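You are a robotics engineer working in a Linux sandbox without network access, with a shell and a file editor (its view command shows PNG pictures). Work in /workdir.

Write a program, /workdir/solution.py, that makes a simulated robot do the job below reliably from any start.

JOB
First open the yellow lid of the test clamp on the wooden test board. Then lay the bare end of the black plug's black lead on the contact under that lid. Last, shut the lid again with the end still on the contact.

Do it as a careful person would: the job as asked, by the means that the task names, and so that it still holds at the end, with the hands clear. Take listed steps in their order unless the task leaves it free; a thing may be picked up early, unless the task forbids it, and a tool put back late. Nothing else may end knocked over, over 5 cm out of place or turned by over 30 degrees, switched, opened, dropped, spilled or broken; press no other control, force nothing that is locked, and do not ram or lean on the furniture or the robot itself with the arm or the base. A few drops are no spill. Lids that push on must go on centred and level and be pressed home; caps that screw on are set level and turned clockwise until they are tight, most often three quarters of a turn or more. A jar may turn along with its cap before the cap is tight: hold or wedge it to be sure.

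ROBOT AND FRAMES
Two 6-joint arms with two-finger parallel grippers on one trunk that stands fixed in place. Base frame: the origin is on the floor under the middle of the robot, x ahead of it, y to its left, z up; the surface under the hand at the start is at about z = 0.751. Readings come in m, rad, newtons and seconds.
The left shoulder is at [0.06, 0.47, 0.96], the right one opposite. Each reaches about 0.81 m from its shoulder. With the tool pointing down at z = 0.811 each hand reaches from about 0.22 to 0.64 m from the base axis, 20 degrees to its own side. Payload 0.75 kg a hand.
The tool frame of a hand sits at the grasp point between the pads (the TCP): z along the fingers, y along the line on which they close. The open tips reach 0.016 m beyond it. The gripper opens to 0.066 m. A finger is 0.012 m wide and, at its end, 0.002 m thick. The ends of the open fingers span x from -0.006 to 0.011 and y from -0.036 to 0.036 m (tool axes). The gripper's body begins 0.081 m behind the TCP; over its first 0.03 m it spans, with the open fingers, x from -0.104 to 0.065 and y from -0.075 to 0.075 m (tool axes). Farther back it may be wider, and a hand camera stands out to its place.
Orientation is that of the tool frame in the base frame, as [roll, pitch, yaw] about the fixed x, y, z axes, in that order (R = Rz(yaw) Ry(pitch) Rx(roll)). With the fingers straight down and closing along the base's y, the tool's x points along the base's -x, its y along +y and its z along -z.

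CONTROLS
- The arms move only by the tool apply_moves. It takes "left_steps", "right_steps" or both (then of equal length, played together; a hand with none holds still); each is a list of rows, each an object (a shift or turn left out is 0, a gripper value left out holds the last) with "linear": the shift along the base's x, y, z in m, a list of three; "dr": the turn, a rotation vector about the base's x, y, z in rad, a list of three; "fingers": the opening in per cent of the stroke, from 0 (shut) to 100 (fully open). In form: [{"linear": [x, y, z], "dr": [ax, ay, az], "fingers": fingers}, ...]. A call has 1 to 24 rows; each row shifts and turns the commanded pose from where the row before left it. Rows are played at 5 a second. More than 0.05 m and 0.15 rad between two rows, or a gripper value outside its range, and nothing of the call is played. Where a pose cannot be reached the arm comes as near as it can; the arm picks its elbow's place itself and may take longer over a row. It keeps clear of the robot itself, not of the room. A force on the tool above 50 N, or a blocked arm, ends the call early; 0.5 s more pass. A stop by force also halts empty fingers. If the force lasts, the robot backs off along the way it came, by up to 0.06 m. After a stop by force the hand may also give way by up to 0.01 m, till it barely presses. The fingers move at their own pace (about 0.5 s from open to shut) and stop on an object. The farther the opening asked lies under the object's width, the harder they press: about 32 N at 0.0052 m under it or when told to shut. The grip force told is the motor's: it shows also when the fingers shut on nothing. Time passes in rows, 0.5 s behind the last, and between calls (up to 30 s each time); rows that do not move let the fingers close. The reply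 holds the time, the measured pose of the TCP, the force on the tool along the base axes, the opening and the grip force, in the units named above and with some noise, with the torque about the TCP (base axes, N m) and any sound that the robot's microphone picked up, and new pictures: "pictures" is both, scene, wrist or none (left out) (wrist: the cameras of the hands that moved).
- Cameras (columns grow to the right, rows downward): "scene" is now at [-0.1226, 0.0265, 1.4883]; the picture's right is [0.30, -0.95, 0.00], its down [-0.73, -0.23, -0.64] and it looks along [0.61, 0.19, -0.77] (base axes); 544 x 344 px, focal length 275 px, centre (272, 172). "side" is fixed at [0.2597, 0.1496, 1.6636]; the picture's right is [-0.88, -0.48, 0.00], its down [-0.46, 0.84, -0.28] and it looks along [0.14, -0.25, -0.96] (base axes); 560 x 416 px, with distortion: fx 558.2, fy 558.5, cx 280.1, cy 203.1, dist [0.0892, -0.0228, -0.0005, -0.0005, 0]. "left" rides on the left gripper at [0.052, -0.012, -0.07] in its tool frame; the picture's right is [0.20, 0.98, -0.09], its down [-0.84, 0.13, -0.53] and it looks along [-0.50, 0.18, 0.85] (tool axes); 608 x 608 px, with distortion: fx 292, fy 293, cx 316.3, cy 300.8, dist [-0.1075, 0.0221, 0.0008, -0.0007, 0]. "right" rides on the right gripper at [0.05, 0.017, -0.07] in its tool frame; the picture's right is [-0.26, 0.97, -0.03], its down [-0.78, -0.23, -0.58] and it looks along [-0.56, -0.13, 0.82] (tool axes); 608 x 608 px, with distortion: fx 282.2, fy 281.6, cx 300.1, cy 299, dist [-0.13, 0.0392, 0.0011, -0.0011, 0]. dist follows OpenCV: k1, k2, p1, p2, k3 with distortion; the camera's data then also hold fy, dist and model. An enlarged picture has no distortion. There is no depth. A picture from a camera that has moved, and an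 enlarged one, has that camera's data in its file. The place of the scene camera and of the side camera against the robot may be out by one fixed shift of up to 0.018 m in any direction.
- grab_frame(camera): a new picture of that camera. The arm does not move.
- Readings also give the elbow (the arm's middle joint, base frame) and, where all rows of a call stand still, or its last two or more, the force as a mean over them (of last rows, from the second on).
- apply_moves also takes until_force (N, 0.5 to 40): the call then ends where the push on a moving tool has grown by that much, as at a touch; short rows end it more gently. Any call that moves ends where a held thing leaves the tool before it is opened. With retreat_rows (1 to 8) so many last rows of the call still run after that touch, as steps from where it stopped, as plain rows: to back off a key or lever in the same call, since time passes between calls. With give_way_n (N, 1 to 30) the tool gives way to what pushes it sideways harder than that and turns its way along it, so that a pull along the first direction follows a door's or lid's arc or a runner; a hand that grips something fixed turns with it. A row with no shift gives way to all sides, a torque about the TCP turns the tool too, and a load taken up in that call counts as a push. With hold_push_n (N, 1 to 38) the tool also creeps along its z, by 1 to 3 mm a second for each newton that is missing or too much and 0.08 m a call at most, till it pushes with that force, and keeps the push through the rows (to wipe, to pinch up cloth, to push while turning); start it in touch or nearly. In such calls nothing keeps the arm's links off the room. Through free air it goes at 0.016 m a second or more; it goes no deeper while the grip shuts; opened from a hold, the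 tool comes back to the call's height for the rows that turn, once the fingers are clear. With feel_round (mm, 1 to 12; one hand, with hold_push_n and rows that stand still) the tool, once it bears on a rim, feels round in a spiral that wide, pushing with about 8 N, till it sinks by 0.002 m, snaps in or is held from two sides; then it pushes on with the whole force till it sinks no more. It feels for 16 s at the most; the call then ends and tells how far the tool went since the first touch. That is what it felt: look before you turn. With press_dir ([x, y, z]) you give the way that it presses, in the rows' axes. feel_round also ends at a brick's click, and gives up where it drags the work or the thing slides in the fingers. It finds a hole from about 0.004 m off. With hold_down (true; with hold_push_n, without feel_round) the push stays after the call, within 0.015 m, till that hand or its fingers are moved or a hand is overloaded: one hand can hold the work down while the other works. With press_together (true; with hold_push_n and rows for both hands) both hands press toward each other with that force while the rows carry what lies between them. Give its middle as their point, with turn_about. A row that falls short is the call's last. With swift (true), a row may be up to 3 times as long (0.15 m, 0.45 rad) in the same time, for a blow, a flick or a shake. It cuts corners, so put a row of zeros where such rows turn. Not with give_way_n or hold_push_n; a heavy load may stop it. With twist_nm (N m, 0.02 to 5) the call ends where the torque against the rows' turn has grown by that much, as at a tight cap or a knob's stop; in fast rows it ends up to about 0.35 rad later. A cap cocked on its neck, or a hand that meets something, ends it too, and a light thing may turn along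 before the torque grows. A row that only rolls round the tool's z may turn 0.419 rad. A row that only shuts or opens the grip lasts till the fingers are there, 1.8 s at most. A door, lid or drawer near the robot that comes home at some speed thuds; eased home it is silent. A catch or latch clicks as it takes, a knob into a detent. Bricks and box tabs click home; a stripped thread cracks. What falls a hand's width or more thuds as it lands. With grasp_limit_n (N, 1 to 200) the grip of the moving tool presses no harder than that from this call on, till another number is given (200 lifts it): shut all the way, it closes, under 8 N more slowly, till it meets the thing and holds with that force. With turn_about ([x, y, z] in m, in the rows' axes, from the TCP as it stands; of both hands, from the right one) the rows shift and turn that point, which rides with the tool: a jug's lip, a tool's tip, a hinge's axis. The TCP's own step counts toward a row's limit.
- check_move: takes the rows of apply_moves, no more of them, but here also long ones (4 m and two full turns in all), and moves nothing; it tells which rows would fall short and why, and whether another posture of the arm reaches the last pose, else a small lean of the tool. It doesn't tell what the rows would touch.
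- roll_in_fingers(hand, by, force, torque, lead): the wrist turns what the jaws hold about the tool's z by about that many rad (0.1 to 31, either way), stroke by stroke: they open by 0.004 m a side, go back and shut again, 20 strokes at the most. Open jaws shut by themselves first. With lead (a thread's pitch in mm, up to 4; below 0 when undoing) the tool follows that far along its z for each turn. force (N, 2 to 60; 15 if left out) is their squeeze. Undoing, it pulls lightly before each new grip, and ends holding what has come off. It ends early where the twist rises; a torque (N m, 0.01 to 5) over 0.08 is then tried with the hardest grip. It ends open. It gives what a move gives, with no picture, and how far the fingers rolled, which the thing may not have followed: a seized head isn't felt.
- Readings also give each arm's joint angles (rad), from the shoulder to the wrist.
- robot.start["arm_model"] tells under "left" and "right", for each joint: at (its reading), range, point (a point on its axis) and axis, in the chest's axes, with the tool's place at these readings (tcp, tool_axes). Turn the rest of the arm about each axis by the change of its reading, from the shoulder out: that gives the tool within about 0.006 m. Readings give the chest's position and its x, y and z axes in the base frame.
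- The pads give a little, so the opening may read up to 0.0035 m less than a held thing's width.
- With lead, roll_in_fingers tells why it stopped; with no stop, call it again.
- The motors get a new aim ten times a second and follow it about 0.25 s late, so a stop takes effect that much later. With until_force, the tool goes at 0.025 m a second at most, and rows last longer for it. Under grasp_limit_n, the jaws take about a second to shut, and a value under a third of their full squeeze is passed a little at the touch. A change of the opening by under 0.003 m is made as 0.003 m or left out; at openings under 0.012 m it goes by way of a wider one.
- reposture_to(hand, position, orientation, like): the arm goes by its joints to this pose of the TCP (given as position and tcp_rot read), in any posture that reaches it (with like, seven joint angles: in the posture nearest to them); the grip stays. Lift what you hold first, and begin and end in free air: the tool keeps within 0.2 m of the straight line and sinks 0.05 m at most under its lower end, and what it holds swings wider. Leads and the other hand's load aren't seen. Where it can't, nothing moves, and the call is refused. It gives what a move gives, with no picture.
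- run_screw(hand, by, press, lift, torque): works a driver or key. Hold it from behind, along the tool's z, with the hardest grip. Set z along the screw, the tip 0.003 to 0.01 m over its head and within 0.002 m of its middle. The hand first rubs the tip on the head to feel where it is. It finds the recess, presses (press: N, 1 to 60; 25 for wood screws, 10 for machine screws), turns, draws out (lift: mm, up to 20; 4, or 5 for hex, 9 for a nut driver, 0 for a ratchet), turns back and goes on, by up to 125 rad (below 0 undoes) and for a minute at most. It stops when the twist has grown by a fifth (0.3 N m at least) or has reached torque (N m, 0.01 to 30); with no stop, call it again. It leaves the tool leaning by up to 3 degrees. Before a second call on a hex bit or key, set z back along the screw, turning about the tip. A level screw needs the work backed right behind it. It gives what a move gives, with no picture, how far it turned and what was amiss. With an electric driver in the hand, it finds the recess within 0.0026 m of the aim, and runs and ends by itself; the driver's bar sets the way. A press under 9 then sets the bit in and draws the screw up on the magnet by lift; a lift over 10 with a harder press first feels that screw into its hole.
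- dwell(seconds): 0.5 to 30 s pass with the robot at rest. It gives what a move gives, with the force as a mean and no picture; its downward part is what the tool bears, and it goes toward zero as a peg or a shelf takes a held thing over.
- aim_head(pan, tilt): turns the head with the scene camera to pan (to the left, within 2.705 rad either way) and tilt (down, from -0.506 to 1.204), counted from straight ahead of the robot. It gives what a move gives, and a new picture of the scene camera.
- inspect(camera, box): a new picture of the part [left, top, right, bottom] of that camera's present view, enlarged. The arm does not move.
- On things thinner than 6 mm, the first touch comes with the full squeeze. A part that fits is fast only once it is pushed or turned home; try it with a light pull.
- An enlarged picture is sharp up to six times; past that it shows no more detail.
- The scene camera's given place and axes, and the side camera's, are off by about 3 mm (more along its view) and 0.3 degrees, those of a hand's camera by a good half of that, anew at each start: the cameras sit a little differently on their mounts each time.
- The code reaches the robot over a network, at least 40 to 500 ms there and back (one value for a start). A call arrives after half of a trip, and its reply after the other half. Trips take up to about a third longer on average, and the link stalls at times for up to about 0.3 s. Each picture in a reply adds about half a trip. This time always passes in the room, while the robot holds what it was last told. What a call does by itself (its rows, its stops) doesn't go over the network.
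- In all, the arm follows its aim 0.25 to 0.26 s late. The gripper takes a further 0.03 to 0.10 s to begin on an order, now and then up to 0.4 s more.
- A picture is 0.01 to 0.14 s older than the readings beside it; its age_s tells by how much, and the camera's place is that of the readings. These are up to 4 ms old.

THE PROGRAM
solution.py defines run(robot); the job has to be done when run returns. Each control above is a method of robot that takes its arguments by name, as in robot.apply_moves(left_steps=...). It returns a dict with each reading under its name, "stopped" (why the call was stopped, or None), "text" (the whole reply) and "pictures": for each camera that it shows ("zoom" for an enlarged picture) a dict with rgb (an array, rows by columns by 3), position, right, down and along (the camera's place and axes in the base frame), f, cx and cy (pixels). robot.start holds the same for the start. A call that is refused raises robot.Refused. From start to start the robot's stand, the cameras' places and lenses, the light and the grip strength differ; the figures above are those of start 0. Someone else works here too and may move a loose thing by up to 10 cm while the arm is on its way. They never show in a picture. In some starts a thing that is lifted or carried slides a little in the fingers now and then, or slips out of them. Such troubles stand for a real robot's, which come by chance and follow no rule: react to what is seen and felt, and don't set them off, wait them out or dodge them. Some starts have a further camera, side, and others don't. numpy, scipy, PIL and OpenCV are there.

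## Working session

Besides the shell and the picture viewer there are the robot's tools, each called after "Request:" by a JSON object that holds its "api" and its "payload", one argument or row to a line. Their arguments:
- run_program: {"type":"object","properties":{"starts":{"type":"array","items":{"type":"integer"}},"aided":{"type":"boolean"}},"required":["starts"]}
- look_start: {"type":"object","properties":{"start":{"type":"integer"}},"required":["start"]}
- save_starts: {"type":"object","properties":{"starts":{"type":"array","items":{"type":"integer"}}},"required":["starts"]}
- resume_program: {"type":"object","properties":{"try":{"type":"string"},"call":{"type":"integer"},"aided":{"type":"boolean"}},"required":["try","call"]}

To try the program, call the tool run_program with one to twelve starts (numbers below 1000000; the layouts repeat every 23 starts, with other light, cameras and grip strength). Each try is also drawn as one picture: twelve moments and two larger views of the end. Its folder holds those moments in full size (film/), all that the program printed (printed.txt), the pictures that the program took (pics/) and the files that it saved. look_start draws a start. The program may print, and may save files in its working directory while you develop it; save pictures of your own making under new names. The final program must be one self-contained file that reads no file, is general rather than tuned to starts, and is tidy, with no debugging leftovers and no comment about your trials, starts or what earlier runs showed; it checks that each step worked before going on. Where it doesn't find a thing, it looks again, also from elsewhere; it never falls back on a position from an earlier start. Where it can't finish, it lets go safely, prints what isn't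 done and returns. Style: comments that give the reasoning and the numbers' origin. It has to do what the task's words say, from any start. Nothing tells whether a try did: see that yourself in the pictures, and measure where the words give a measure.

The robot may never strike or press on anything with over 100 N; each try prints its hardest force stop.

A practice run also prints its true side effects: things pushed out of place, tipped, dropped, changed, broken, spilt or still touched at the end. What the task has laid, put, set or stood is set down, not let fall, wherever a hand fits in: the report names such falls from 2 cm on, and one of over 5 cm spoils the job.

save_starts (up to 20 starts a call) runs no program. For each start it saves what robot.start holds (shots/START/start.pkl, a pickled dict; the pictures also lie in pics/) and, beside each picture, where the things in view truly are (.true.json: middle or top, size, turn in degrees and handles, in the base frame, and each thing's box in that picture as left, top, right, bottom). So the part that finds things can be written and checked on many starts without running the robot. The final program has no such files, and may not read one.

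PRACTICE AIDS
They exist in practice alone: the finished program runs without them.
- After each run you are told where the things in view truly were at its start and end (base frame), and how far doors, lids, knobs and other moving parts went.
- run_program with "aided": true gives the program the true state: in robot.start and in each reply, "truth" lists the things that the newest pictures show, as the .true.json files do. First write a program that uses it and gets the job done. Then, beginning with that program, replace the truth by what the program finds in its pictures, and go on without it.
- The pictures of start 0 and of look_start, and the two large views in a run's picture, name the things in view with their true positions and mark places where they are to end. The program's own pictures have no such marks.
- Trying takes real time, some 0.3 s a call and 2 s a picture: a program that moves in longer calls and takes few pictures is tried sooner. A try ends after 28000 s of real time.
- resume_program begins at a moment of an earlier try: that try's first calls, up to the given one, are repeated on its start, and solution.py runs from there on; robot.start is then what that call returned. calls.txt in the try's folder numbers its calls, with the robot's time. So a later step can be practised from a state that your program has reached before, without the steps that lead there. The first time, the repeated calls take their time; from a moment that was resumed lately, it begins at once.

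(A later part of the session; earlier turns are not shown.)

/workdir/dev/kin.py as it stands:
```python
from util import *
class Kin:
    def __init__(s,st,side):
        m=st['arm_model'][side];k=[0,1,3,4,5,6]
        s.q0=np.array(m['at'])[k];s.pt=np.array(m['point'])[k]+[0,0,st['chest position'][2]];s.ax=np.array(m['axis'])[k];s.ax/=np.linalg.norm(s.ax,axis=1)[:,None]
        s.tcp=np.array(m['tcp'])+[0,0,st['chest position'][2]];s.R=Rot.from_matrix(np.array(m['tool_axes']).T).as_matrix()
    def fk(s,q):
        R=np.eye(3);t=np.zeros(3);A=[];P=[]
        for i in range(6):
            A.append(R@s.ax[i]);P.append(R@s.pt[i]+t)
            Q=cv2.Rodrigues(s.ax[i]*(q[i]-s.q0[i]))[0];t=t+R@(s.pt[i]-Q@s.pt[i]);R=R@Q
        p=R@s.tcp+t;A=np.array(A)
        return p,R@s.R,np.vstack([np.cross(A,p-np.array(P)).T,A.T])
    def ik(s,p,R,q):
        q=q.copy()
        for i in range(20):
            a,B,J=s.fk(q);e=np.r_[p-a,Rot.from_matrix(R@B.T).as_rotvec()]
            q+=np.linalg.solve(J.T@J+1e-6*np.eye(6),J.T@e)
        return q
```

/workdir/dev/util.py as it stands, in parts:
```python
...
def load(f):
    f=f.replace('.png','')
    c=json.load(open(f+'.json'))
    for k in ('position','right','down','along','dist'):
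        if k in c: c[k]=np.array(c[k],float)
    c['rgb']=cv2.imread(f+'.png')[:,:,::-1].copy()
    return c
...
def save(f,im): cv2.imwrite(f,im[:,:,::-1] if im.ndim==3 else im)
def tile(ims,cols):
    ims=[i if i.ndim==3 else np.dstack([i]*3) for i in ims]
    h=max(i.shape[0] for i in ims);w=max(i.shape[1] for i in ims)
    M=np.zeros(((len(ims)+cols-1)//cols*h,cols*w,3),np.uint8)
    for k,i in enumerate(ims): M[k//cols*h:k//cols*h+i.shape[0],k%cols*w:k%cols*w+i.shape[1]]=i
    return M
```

Request:
{"api": "run_program", "payload": {
  "starts": [1,2,3,5,7,9,33,38],
  "aided": true
}}

```text
start 1: the program ran to its end; ended at 65 s after 43 calls; force stops 0; side effects: none; picture: runs/006_start1/film.png
truly, at the start (base frame, m): test clamp lid middle [0.46, 0.04, 0.798], turned to 14.6 degrees (shut 0.0, open 100.0); black lead end middle [0.581, -0.082, 0.753], turned 26.0 degrees; test clamp contact top [0.444, 0.039, 0.778], turned -84.0 degrees; blackened bulb middle [0.451, 0.15, 0.84], turned -84.0 degrees; breaker switch middle [0.427, 0.318, 0.82], turned to -28.0 degrees (shut -28.0, open 28.0); black plug lead middle [0.508, -0.172, 0.754]; black plug middle [0.484, -0.3, 0.758], turned -174.0 degrees; white lead end middle [0.435, 0.426, 0.753], turned -92.0 degrees; white plug middle [0.375, 0.463, 0.758], turned -174.0 degrees
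truly, at the end (base frame, m): test clamp lid middle [0.492, 0.043, 0.823], turned to 71.8 degrees (shut 0.0, open 100.0); black lead end middle [0.581, -0.082, 0.753], turned 26.0 degrees; test clamp contact top [0.444, 0.039, 0.778], turned -84.0 degrees; black plug lead middle [0.508, -0.172, 0.754]; blackened bulb middle [0.451, 0.15, 0.84], turned -84.0 degrees; black plug middle [0.484, -0.3, 0.758], turned -174.0 degrees; breaker switch middle [0.427, 0.318, 0.82], turned to -28.0 degrees (shut -28.0, open 28.0); black sign panel offcut middle [0.781, 0.136, 0.752], turned -84.0 degrees; white plug middle [0.375, 0.463, 0.758], turned -174.0 degrees; white lead end middle [0.435, 0.426, 0.753], turned -92.0 degrees; white plug lead middle [0.409, 0.54, 0.754]
truly, parts that move: test clamp lid turns from 0 (shut) to 100 (open) degrees: 14.6 at the start, 14.6 to 71.8 on the way, 71.8 at the end; breaker switch turns from -28 (shut) to 28 (open) degrees: -28 at the start, -28 to -28 on the way, -28 at the end
[[23.   4.8  2.  14.   1.2  1.6  2.   4.1  7.8]
 [ 2.5  1.6  1.7  5.3  0.8  2.1  1.   2.1  2.4]
 [ 2.9  1.3  1.6  1.9  1.9  0.5  0.7  4.5  0.8]] ['stopped', 'text', 'taken', 'truth', 'pictures']

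start 2: the program ran to its end; ended at 67 s after 43 calls; force stops 0; side effects: none; picture: runs/006_start2/film.png
truly, at the start (base frame, m): test clamp lid middle [0.423, -0.024, 0.791], turned to 18.6 degrees (shut 0.0, open 100.0); black lead end middle [0.532, -0.155, 0.743], turned 22.0 degrees; test clamp contact top [0.405, -0.024, 0.768], turned -89.0 degrees; blackened bulb middle [0.42, 0.086, 0.83], turned -89.0 degrees; breaker switch middle [0.409, 0.256, 0.811], turned to -28.0 degrees (shut -28.0, open 28.0); black plug lead middle [0.454, -0.239, 0.744]; black plug middle [0.42, -0.365, 0.748], turned -179.0 degrees; white lead end middle [0.425, 0.362, 0.743], turned -97.0 degrees
truly, at the end (base frame, m): test clamp lid middle [0.457, -0.023, 0.814], turned to 76.0 degrees (shut 0.0, open 100.0); black lead end middle [0.532, -0.155, 0.743], turned 22.0 degrees; test clamp contact top [0.405, -0.024, 0.768], turned -89.0 degrees; black plug lead middle [0.454, -0.239, 0.744]; blackened bulb middle [0.42, 0.086, 0.83], turned -89.0 degrees; black plug middle [0.42, -0.365, 0.748], turned -179.0 degrees; breaker switch middle [0.409, 0.256, 0.811], turned to -28.0 degrees (shut -28.0, open 28.0); black sign panel offcut middle [0.749, 0.048, 0.743], turned -89.0 degrees; white plug middle [0.368, 0.404, 0.748], turned -179.0 degrees; white lead end middle [0.425, 0.362, 0.743], turned -97.0 degrees; white plug lead middle [0.408, 0.478, 0.744]
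truly, parts that move: test clamp lid turns from 0 (shut) to 100 (open) degrees: 18.6 at the start, 18.6 to 76 on the way, 76 at the end; breaker switch turns from -28 (shut) to 28 (open) degrees: -28 at the start, -28 to -28 on the way, -28 at the end
[[17.2  2.3  2.5 10.7  2.7  3.   2.6  3.4  2.4]
 [ 2.   2.6  2.   2.   1.2  2.1  0.7  3.2  1.3]
 [ 0.6  2.3  3.3  0.8  0.9  0.4  0.5  1.2  0.7]] ['stopped', 'text', 'taken', 'truth', 'pictures']

start 3: the program ran to its end; ended at 58 s after 43 calls; force stops 0; side effects: none; picture: runs/006_start3/film.png
truly, at the start (base frame, m): test clamp lid middle [0.457, 0.032, 0.795], turned to -0.0 degrees (shut 0.0, open 100.0); black lead end middle [0.584, -0.087, 0.76], turned 27.0 degrees; test clamp contact top [0.445, 0.03, 0.785], turned -83.0 degrees; blackened bulb middle [0.448, 0.142, 0.847], turned -83.0 degrees; breaker switch middle [0.42, 0.309, 0.828], turned to -28.0 degrees (shut -28.0, open 28.0); black plug lead middle [0.514, -0.178, 0.761]; black plug middle [0.493, -0.307, 0.765], turned -173.0 degrees; white lead end middle [0.426, 0.417, 0.76], turned -91.0 degrees; white plug middle [0.365, 0.453, 0.765], turned -173.0 degrees; white plug lead middle [0.396, 0.531, 0.761]
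truly, at the end (base frame, m): test clamp lid middle [0.457, 0.032, 0.795], turned to -0.0 degrees (shut 0.0, open 100.0); black lead end middle [0.584, -0.087, 0.76], turned 27.0 degrees; test clamp contact top [0.445, 0.03, 0.785], turned -83.0 degrees; black plug lead middle [0.514, -0.178, 0.761]; blackened bulb middle [0.448, 0.142, 0.847], turned -83.0 degrees; black plug middle [0.493, -0.307, 0.765], turned -173.0 degrees; breaker switch middle [0.42, 0.309, 0.828], turned to -28.0 degrees (shut -28.0, open 28.0); black sign panel offcut middle [0.779, 0.137, 0.76], turned -83.0 degrees; white plug middle [0.365, 0.453, 0.765], turned -173.0 degrees; white lead end middle [0.426, 0.417, 0.76], turned -91.0 degrees; white plug lead middle [0.396, 0.531, 0.761]
truly, parts that move: test clamp lid turns from 0 (shut) to 100 (open) degrees: -0 at the start, -0 to -0 on the way, -0 at the end; breaker switch turns from -28 (shut) to 28 (open) degrees: -28 at the start, -28 to -28 on the way, -28 at the end; lighter key slides from 0 (shut) to 4 (open) mm: -0 at the start, -0 to -0 on the way, -0 at the end
[[19.   3.6  3.9 15.2  3.7  2.2  3.9  2.6  6.6]
 [ 4.2  4.   2.   7.9  1.6  3.1  2.6  4.5  3.5]
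 [ 3.8  1.6  1.   4.8  4.   2.2  1.7  3.4  2.9]] ['stopped', 'text', 'taken', 'truth', 'pictures']

start 5: the program ran to its end; ended at 62 s after 43 calls; force stops 0; side effects: none; picture: runs/006_start5/film.png
truly, at the start (base frame, m): test clamp lid middle [0.513, -0.06, 0.794], turned to 13.7 degrees (shut 0.0, open 100.0); black lead end middle [0.623, -0.191, 0.749], turned 21.0 degrees; test clamp contact top [0.497, -0.061, 0.775], turned -89.0 degrees; blackened bulb middle [0.512, 0.05, 0.837], turned -89.0 degrees; breaker switch middle [0.502, 0.219, 0.817], turned to -28.0 degrees (shut -28.0, open 28.0); white plug middle [0.461, 0.368, 0.755], turned -179.0 degrees; black plug lead middle [0.544, -0.275, 0.751]; black plug middle [0.51, -0.401, 0.755], turned -179.0 degrees
truly, at the end (base frame, m): test clamp lid middle [0.548, -0.06, 0.82], turned to 75.6 degrees (shut 0.0, open 100.0); black lead end middle [0.623, -0.191, 0.749], turned 21.0 degrees; test clamp contact top [0.497, -0.061, 0.775], turned -89.0 degrees; black plug lead middle [0.544, -0.275, 0.751]; blackened bulb middle [0.512, 0.05, 0.837], turned -89.0 degrees; black plug middle [0.51, -0.401, 0.755], turned -179.0 degrees; breaker switch middle [0.502, 0.219, 0.817], turned to -28.0 degrees (shut -28.0, open 28.0); black sign panel offcut middle [0.841, 0.01, 0.749], turned -89.0 degrees; white plug middle [0.461, 0.368, 0.755], turned -179.0 degrees; white plug lead middle [0.501, 0.442, 0.75]
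truly, parts that move: test clamp lid turns from 0 (shut) to 100 (open) degrees: 13.7 at the start, 13.7 to 75.6 on the way, 75.6 at the end; breaker switch turns from -28 (shut) to 28 (open) degrees: -28 at the start, -28 to -28 on the way, -28 at the end
[[19.9  3.7  1.4 18.1  2.5  2.7  2.4  2.2  4.6]
 [ 0.8  1.9  2.   6.5  0.7  0.5  1.2  1.8  1. ]
 [ 3.8  2.1  1.5  1.   1.2  0.4  1.   0.6  2.1]] ['stopped', 'text', 'taken', 'truth', 'pictures']

start 7: the program ran to its end; ended at 58 s after 43 calls; force stops 1, the hardest at 59 N; side effects: none; picture: runs/006_start7/film.png
truly, at the start (base frame, m): test clamp lid middle [0.5, -0.06, 0.79], turned to 16.0 degrees (shut 0.0, open 100.0); black lead end middle [0.604, -0.196, 0.744], turned 19.0 degrees; test clamp contact top [0.484, -0.06, 0.769], turned -92.0 degrees; blackened bulb middle [0.504, 0.05, 0.831], turned -92.0 degrees; breaker switch middle [0.501, 0.22, 0.811], turned to -28.0 degrees (shut -28.0, open 28.0); black plug lead middle [0.521, -0.276, 0.745]; black plug middle [0.481, -0.401, 0.749], turned 178.0 degrees; white lead end middle [0.523, 0.325, 0.744], turned -100.0 degrees; white plug middle [0.468, 0.37, 0.749], turned 178.0 degrees
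truly, at the end (base frame, m): test clamp lid middle [0.536, -0.061, 0.815], turned to 77.7 degrees (shut 0.0, open 100.0); black lead end middle [0.604, -0.196, 0.744], turned 19.0 degrees; test clamp contact top [0.484, -0.06, 0.769], turned -92.0 degrees; black plug lead middle [0.521, -0.276, 0.745]; blackened bulb middle [0.504, 0.05, 0.831], turned -92.0 degrees; black plug middle [0.481, -0.401, 0.749], turned 178.0 degrees; breaker switch middle [0.501, 0.22, 0.811], turned to -28.0 degrees (shut -28.0, open 28.0); black sign panel offcut middle [0.83, -0.005, 0.744], turned -92.0 degrees; white plug middle [0.468, 0.37, 0.749], turned 178.0 degrees
truly, parts that move: test clamp lid turns from 0 (shut) to 100 (open) degrees: 16 at the start, 16 to 77.7 on the way, 77.7 at the end; breaker switch turns from -28 (shut) to 28 (open) degrees: -28 at the start, -28 to -28 on the way, -28 at the end
The right arm was stopped: stopped in row 6 (right hand): the force on the tool passed its limit at 59 N (the readings are from after the stop); the commanded pose is now the measured one
[[14.9  3.6 43.6 10.1  2.1  7.4  2.6  7.2  3.7]
 [ 2.9  2.2  9.8  7.5  2.8  3.6  2.   4.3  2.3]
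 [ 1.3  1.3  5.9  2.2  1.8  1.2  2.2  1.8  1. ]] ['stopped', 'text', 'taken', 'truth', 'pictures']

start 9: the program ran to its end; ended at 64 s after 43 calls; force stops 0; side effects: none; picture: runs/006_start9/film.png
truly, at the start (base frame, m): test clamp lid middle [0.475, -0.089, 0.786], turned to -0.0 degrees (shut 0.0, open 100.0); black lead end middle [0.578, -0.229, 0.751], turned 17.0 degrees; test clamp contact top [0.462, -0.088, 0.776], turned -93.0 degrees; blackened bulb middle [0.486, 0.02, 0.838], turned -93.0 degrees; breaker switch middle [0.489, 0.191, 0.818], turned to -28.0 degrees (shut -28.0, open 28.0); white lead end middle [0.514, 0.295, 0.751], turned -101.0 degrees; white plug middle [0.46, 0.342, 0.756], turned 177.0 degrees; black plug lead middle [0.493, -0.306, 0.752]; black plug middle [0.449, -0.429, 0.756], turned 177.0 degrees; white plug lead middle [0.506, 0.412, 0.752]
truly, at the end (base frame, m): test clamp lid middle [0.475, -0.089, 0.786], turned to -0.0 degrees (shut 0.0, open 100.0); black lead end middle [0.578, -0.229, 0.751], turned 17.0 degrees; test clamp contact top [0.462, -0.088, 0.776], turned -93.0 degrees; black plug lead middle [0.493, -0.306, 0.752]; blackened bulb middle [0.486, 0.02, 0.838], turned -93.0 degrees; black plug middle [0.449, -0.429, 0.756], turned 177.0 degrees; breaker switch middle [0.489, 0.191, 0.818], turned to -28.0 degrees (shut -28.0, open 28.0); black sign panel offcut middle [0.81, -0.045, 0.751], turned -93.0 degrees; white plug middle [0.46, 0.342, 0.756], turned 177.0 degrees; white plug lead middle [0.506, 0.412, 0.752]; white lead end middle [0.514, 0.295, 0.751], turned -101.0 degrees
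truly, parts that move: test clamp lid turns from 0 (shut) to 100 (open) degrees: -0 at the start, -0 to -0 on the way, -0 at the end; breaker switch turns from -28 (shut) to 28 (open) degrees: -28 at the start, -28 to -28 on the way, -28 at the end
[[17.8  2.1  4.9  8.6  2.   2.8  4.4  9.1  3.3]
 [ 2.9  1.6  1.9  4.2  1.3  2.8  1.4  1.3  1.8]
 [ 4.9  1.5  2.5  1.3  2.3  2.5  1.7  1.8  1.9]] ['stopped', 'text', 'taken', 'truth', 'pictures']

start 33: the program ran to its end; ended at 62 s after 42 calls; force stops 0; side effects: none; picture: runs/006_start33/film.png
truly, at the start (base frame, m): test clamp lid middle [0.469, -0.042, 0.784], turned to -0.0 degrees (shut 0.0, open 100.0); black lead end middle [0.569, -0.184, 0.749], turned 15.0 degrees; test clamp contact top [0.457, -0.04, 0.774], turned -95.0 degrees; blackened bulb middle [0.483, 0.068, 0.836], turned -95.0 degrees; black plug lead middle [0.481, -0.259, 0.75]; black plug middle [0.434, -0.381, 0.754], turned 175.0 degrees; breaker switch middle [0.491, 0.238, 0.816], turned to -28.0 degrees (shut -28.0, open 28.0); white plug middle [0.466, 0.389, 0.754], turned 175.0 degrees
truly, at the end (base frame, m): test clamp lid middle [0.469, -0.042, 0.784], turned to -0.0 degrees (shut 0.0, open 100.0); black lead end middle [0.569, -0.184, 0.749], turned 15.0 degrees; test clamp contact top [0.457, -0.04, 0.774], turned -95.0 degrees; black plug lead middle [0.481, -0.259, 0.75]; blackened bulb middle [0.483, 0.068, 0.836], turned -95.0 degrees; black plug middle [0.434, -0.381, 0.754], turned 175.0 degrees; breaker switch middle [0.491, 0.238, 0.816], turned to -28.0 degrees (shut -28.0, open 28.0); black sign panel offcut middle [0.806, -0.006, 0.748], turned -95.0 degrees; white plug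 middle [0.466, 0.389, 0.754], turned 175.0 degrees
truly, parts that move: test clamp lid turns from 0 (shut) to 100 (open) degrees: -0 at the start, -0 to -0 on the way, -0 at the end; breaker switch turns from -28 (shut) to 28 (open) degrees: -28 at the start, -28 to -28 on the way, -28 at the end; lighter key slides from 0 (shut) to 4 (open) mm: -0 at the start, -0 to -0 on the way, -0 at the end
[[17.5  1.9  4.1  6.   2.4  3.2  1.9  1.6  2.9]
 [ 1.   3.4  0.8  2.9  1.7  1.1  3.4  0.6  1.5]
 [ 1.3  3.3  0.8  1.3  1.1  0.8  3.9  0.4  2.1]] ['stopped', 'text', 'taken', 'truth', 'pictures']

start 38: the program ran to its end; ended at 63 s after 42 calls; force stops 0; side effects: none; picture: runs/006_start38/film.png
truly, at the start (base frame, m): test clamp lid middle [0.408, -0.07, 0.788], turned to -0.0 degrees (shut 0.0, open 100.0); black lead end middle [0.504, -0.214, 0.753], turned 14.0 degrees; test clamp contact top [0.395, -0.068, 0.778], turned -96.0 degrees; blackened bulb middle [0.424, 0.039, 0.84], turned -96.0 degrees; breaker switch middle [0.435, 0.209, 0.821], turned to -28.0 degrees (shut -28.0, open 28.0); black plug lead middle [0.416, -0.287, 0.754]; black plug middle [0.366, -0.408, 0.758], turned 174.0 degrees; white lead end middle [0.464, 0.313, 0.753], turned -104.0 degrees; white plug middle [0.412, 0.361, 0.758], turned 174.0 degrees
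truly, at the end (base frame, m): test clamp lid middle [0.408, -0.07, 0.788], turned to -0.0 degrees (shut 0.0, open 100.0); black lead end middle [0.504, -0.214, 0.753], turned 14.0 degrees; test clamp contact top [0.395, -0.068, 0.778], turned -96.0 degrees; black plug lead middle [0.416, -0.287, 0.754]; blackened bulb middle [0.424, 0.039, 0.84], turned -96.0 degrees; black plug middle [0.366, -0.408, 0.758], turned 174.0 degrees; breaker switch middle [0.435, 0.209, 0.821], turned to -28.0 degrees (shut -28.0, open 28.0); black sign panel offcut middle [0.745, -0.04, 0.753], turned -96.0 degrees; white plug middle [0.412, 0.361, 0.758], turned 174.0 degrees; white lead end middle [0.464, 0.313, 0.753], turned -104.0 degrees; white plug lead middle [0.461, 0.43, 0.754]
truly, parts that move: test clamp lid turns from 0 (shut) to 100 (open) degrees: -0 at the start, -0 to -0 on the way, -0 at the end; breaker switch turns from -28 (shut) to 28 (open) degrees: -28 at the start, -28 to -28 on the way, -28 at the end
[[16.6  3.1  3.9  8.5  4.7  6.5  2.3  4.5  2.7]
 [ 3.5  2.6  1.9  1.9  4.2  6.6  0.8  2.7  3.2]
 [ 1.8  1.1  1.8  2.3  5.2  1.8  1.8  1.3  3.3]] ['stopped', 'text', 'taken', 'truth', 'pictures']
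```

```bash
cd /workdir; cat > dev/t1.py <<'E'
from kin import *
L=pickle.load(open('runs/005_start0/log.pkl','rb'))
for i in (1,2,3,17,18,32,33,47,48,59,60,61):
    r=L[i]['r'];print(i,r['time'],r['right_position'],r['right_tcp_rot'],r['right_joint angles'])
ims=[]
for s in (1,2,3,5,7,9,33,38):
    D=pickle.load(open(f'runs/006_start{s}/d.pkl','rb'));ims.append(D['board']['rgb'])
ims.append(D['table']['rgb'])
save('dev/m1.png',tile(ims,3))
D=pickle.load(open(f'runs/006_start5/d.pkl','rb'))
save('dev/m2.png',cv2.resize(tile([h['pic']['rgb'] for h in D['hand']],3),None,fx=.8,fy=.8,interpolation=cv2.INTER_AREA))
E
python3 dev/t1.py
```

```text
1 1.9 [0.5187, -0.1696, 0.8663] [3.126, 0.527, -2.794] [0.625, 0.494, 0.0, 1.627, -0.246, 0.522, 0.456]
2 3.5 [0.5194, -0.1696, 0.8663] [3.129, 0.532, -2.789] [0.625, 0.494, 0.0, 1.63, -0.253, 0.513, 0.456]
3 7.1 [0.5188, -0.17, 0.8657] [3.129, 0.531, -2.787] [0.625, 0.494, 0.0, 1.632, -0.253, 0.513, 0.456]
17 18.1 [0.518, -0.1748, 0.8439] [3.141, 0.492, -2.787] [0.618, 0.536, 0.0, 1.627, -0.251, 0.517, 0.454]
18 21.6 [0.5177, -0.1747, 0.8437] [3.141, 0.492, -2.787] [0.618, 0.536, 0.0, 1.628, -0.253, 0.515, 0.456]
32 32.7 [0.5151, -0.1711, 0.8444] [-3.141, 0.494, -2.784] [0.627, 0.534, 0.0, 1.63, -0.258, 0.515, 0.464]
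33 36.2 [0.5153, -0.1712, 0.8444] [-3.141, 0.494, -2.784] [0.627, 0.534, 0.0, 1.63, -0.258, 0.515, 0.464]
47 47.3 [0.5192, -0.1697, 0.867] [3.129, 0.532, -2.789] [0.625, 0.492, 0.0, 1.628, -0.255, 0.517, 0.457]
48 50.8 [0.5193, -0.1696, 0.8669] [3.129, 0.532, -2.789] [0.625, 0.492, 0.0, 1.628, -0.255, 0.515, 0.457]
59 70.3 [0.4389, -0.0845, 0.882] [3.119, 0.613, -1.757] [0.644, 0.49, 0.0, 1.609, 0.679, 0.698, -1.203]
60 71.9 [0.439, -0.0842, 0.8821] [3.119, 0.612, -1.756] [0.644, 0.49, 0.0, 1.607, 0.679, 0.7, -1.203]
61 75.4 [0.439, -0.0842, 0.8821] [3.119, 0.612, -1.756] [0.644, 0.49, 0.0, 1.607, 0.679, 0.7, -1.203]
```

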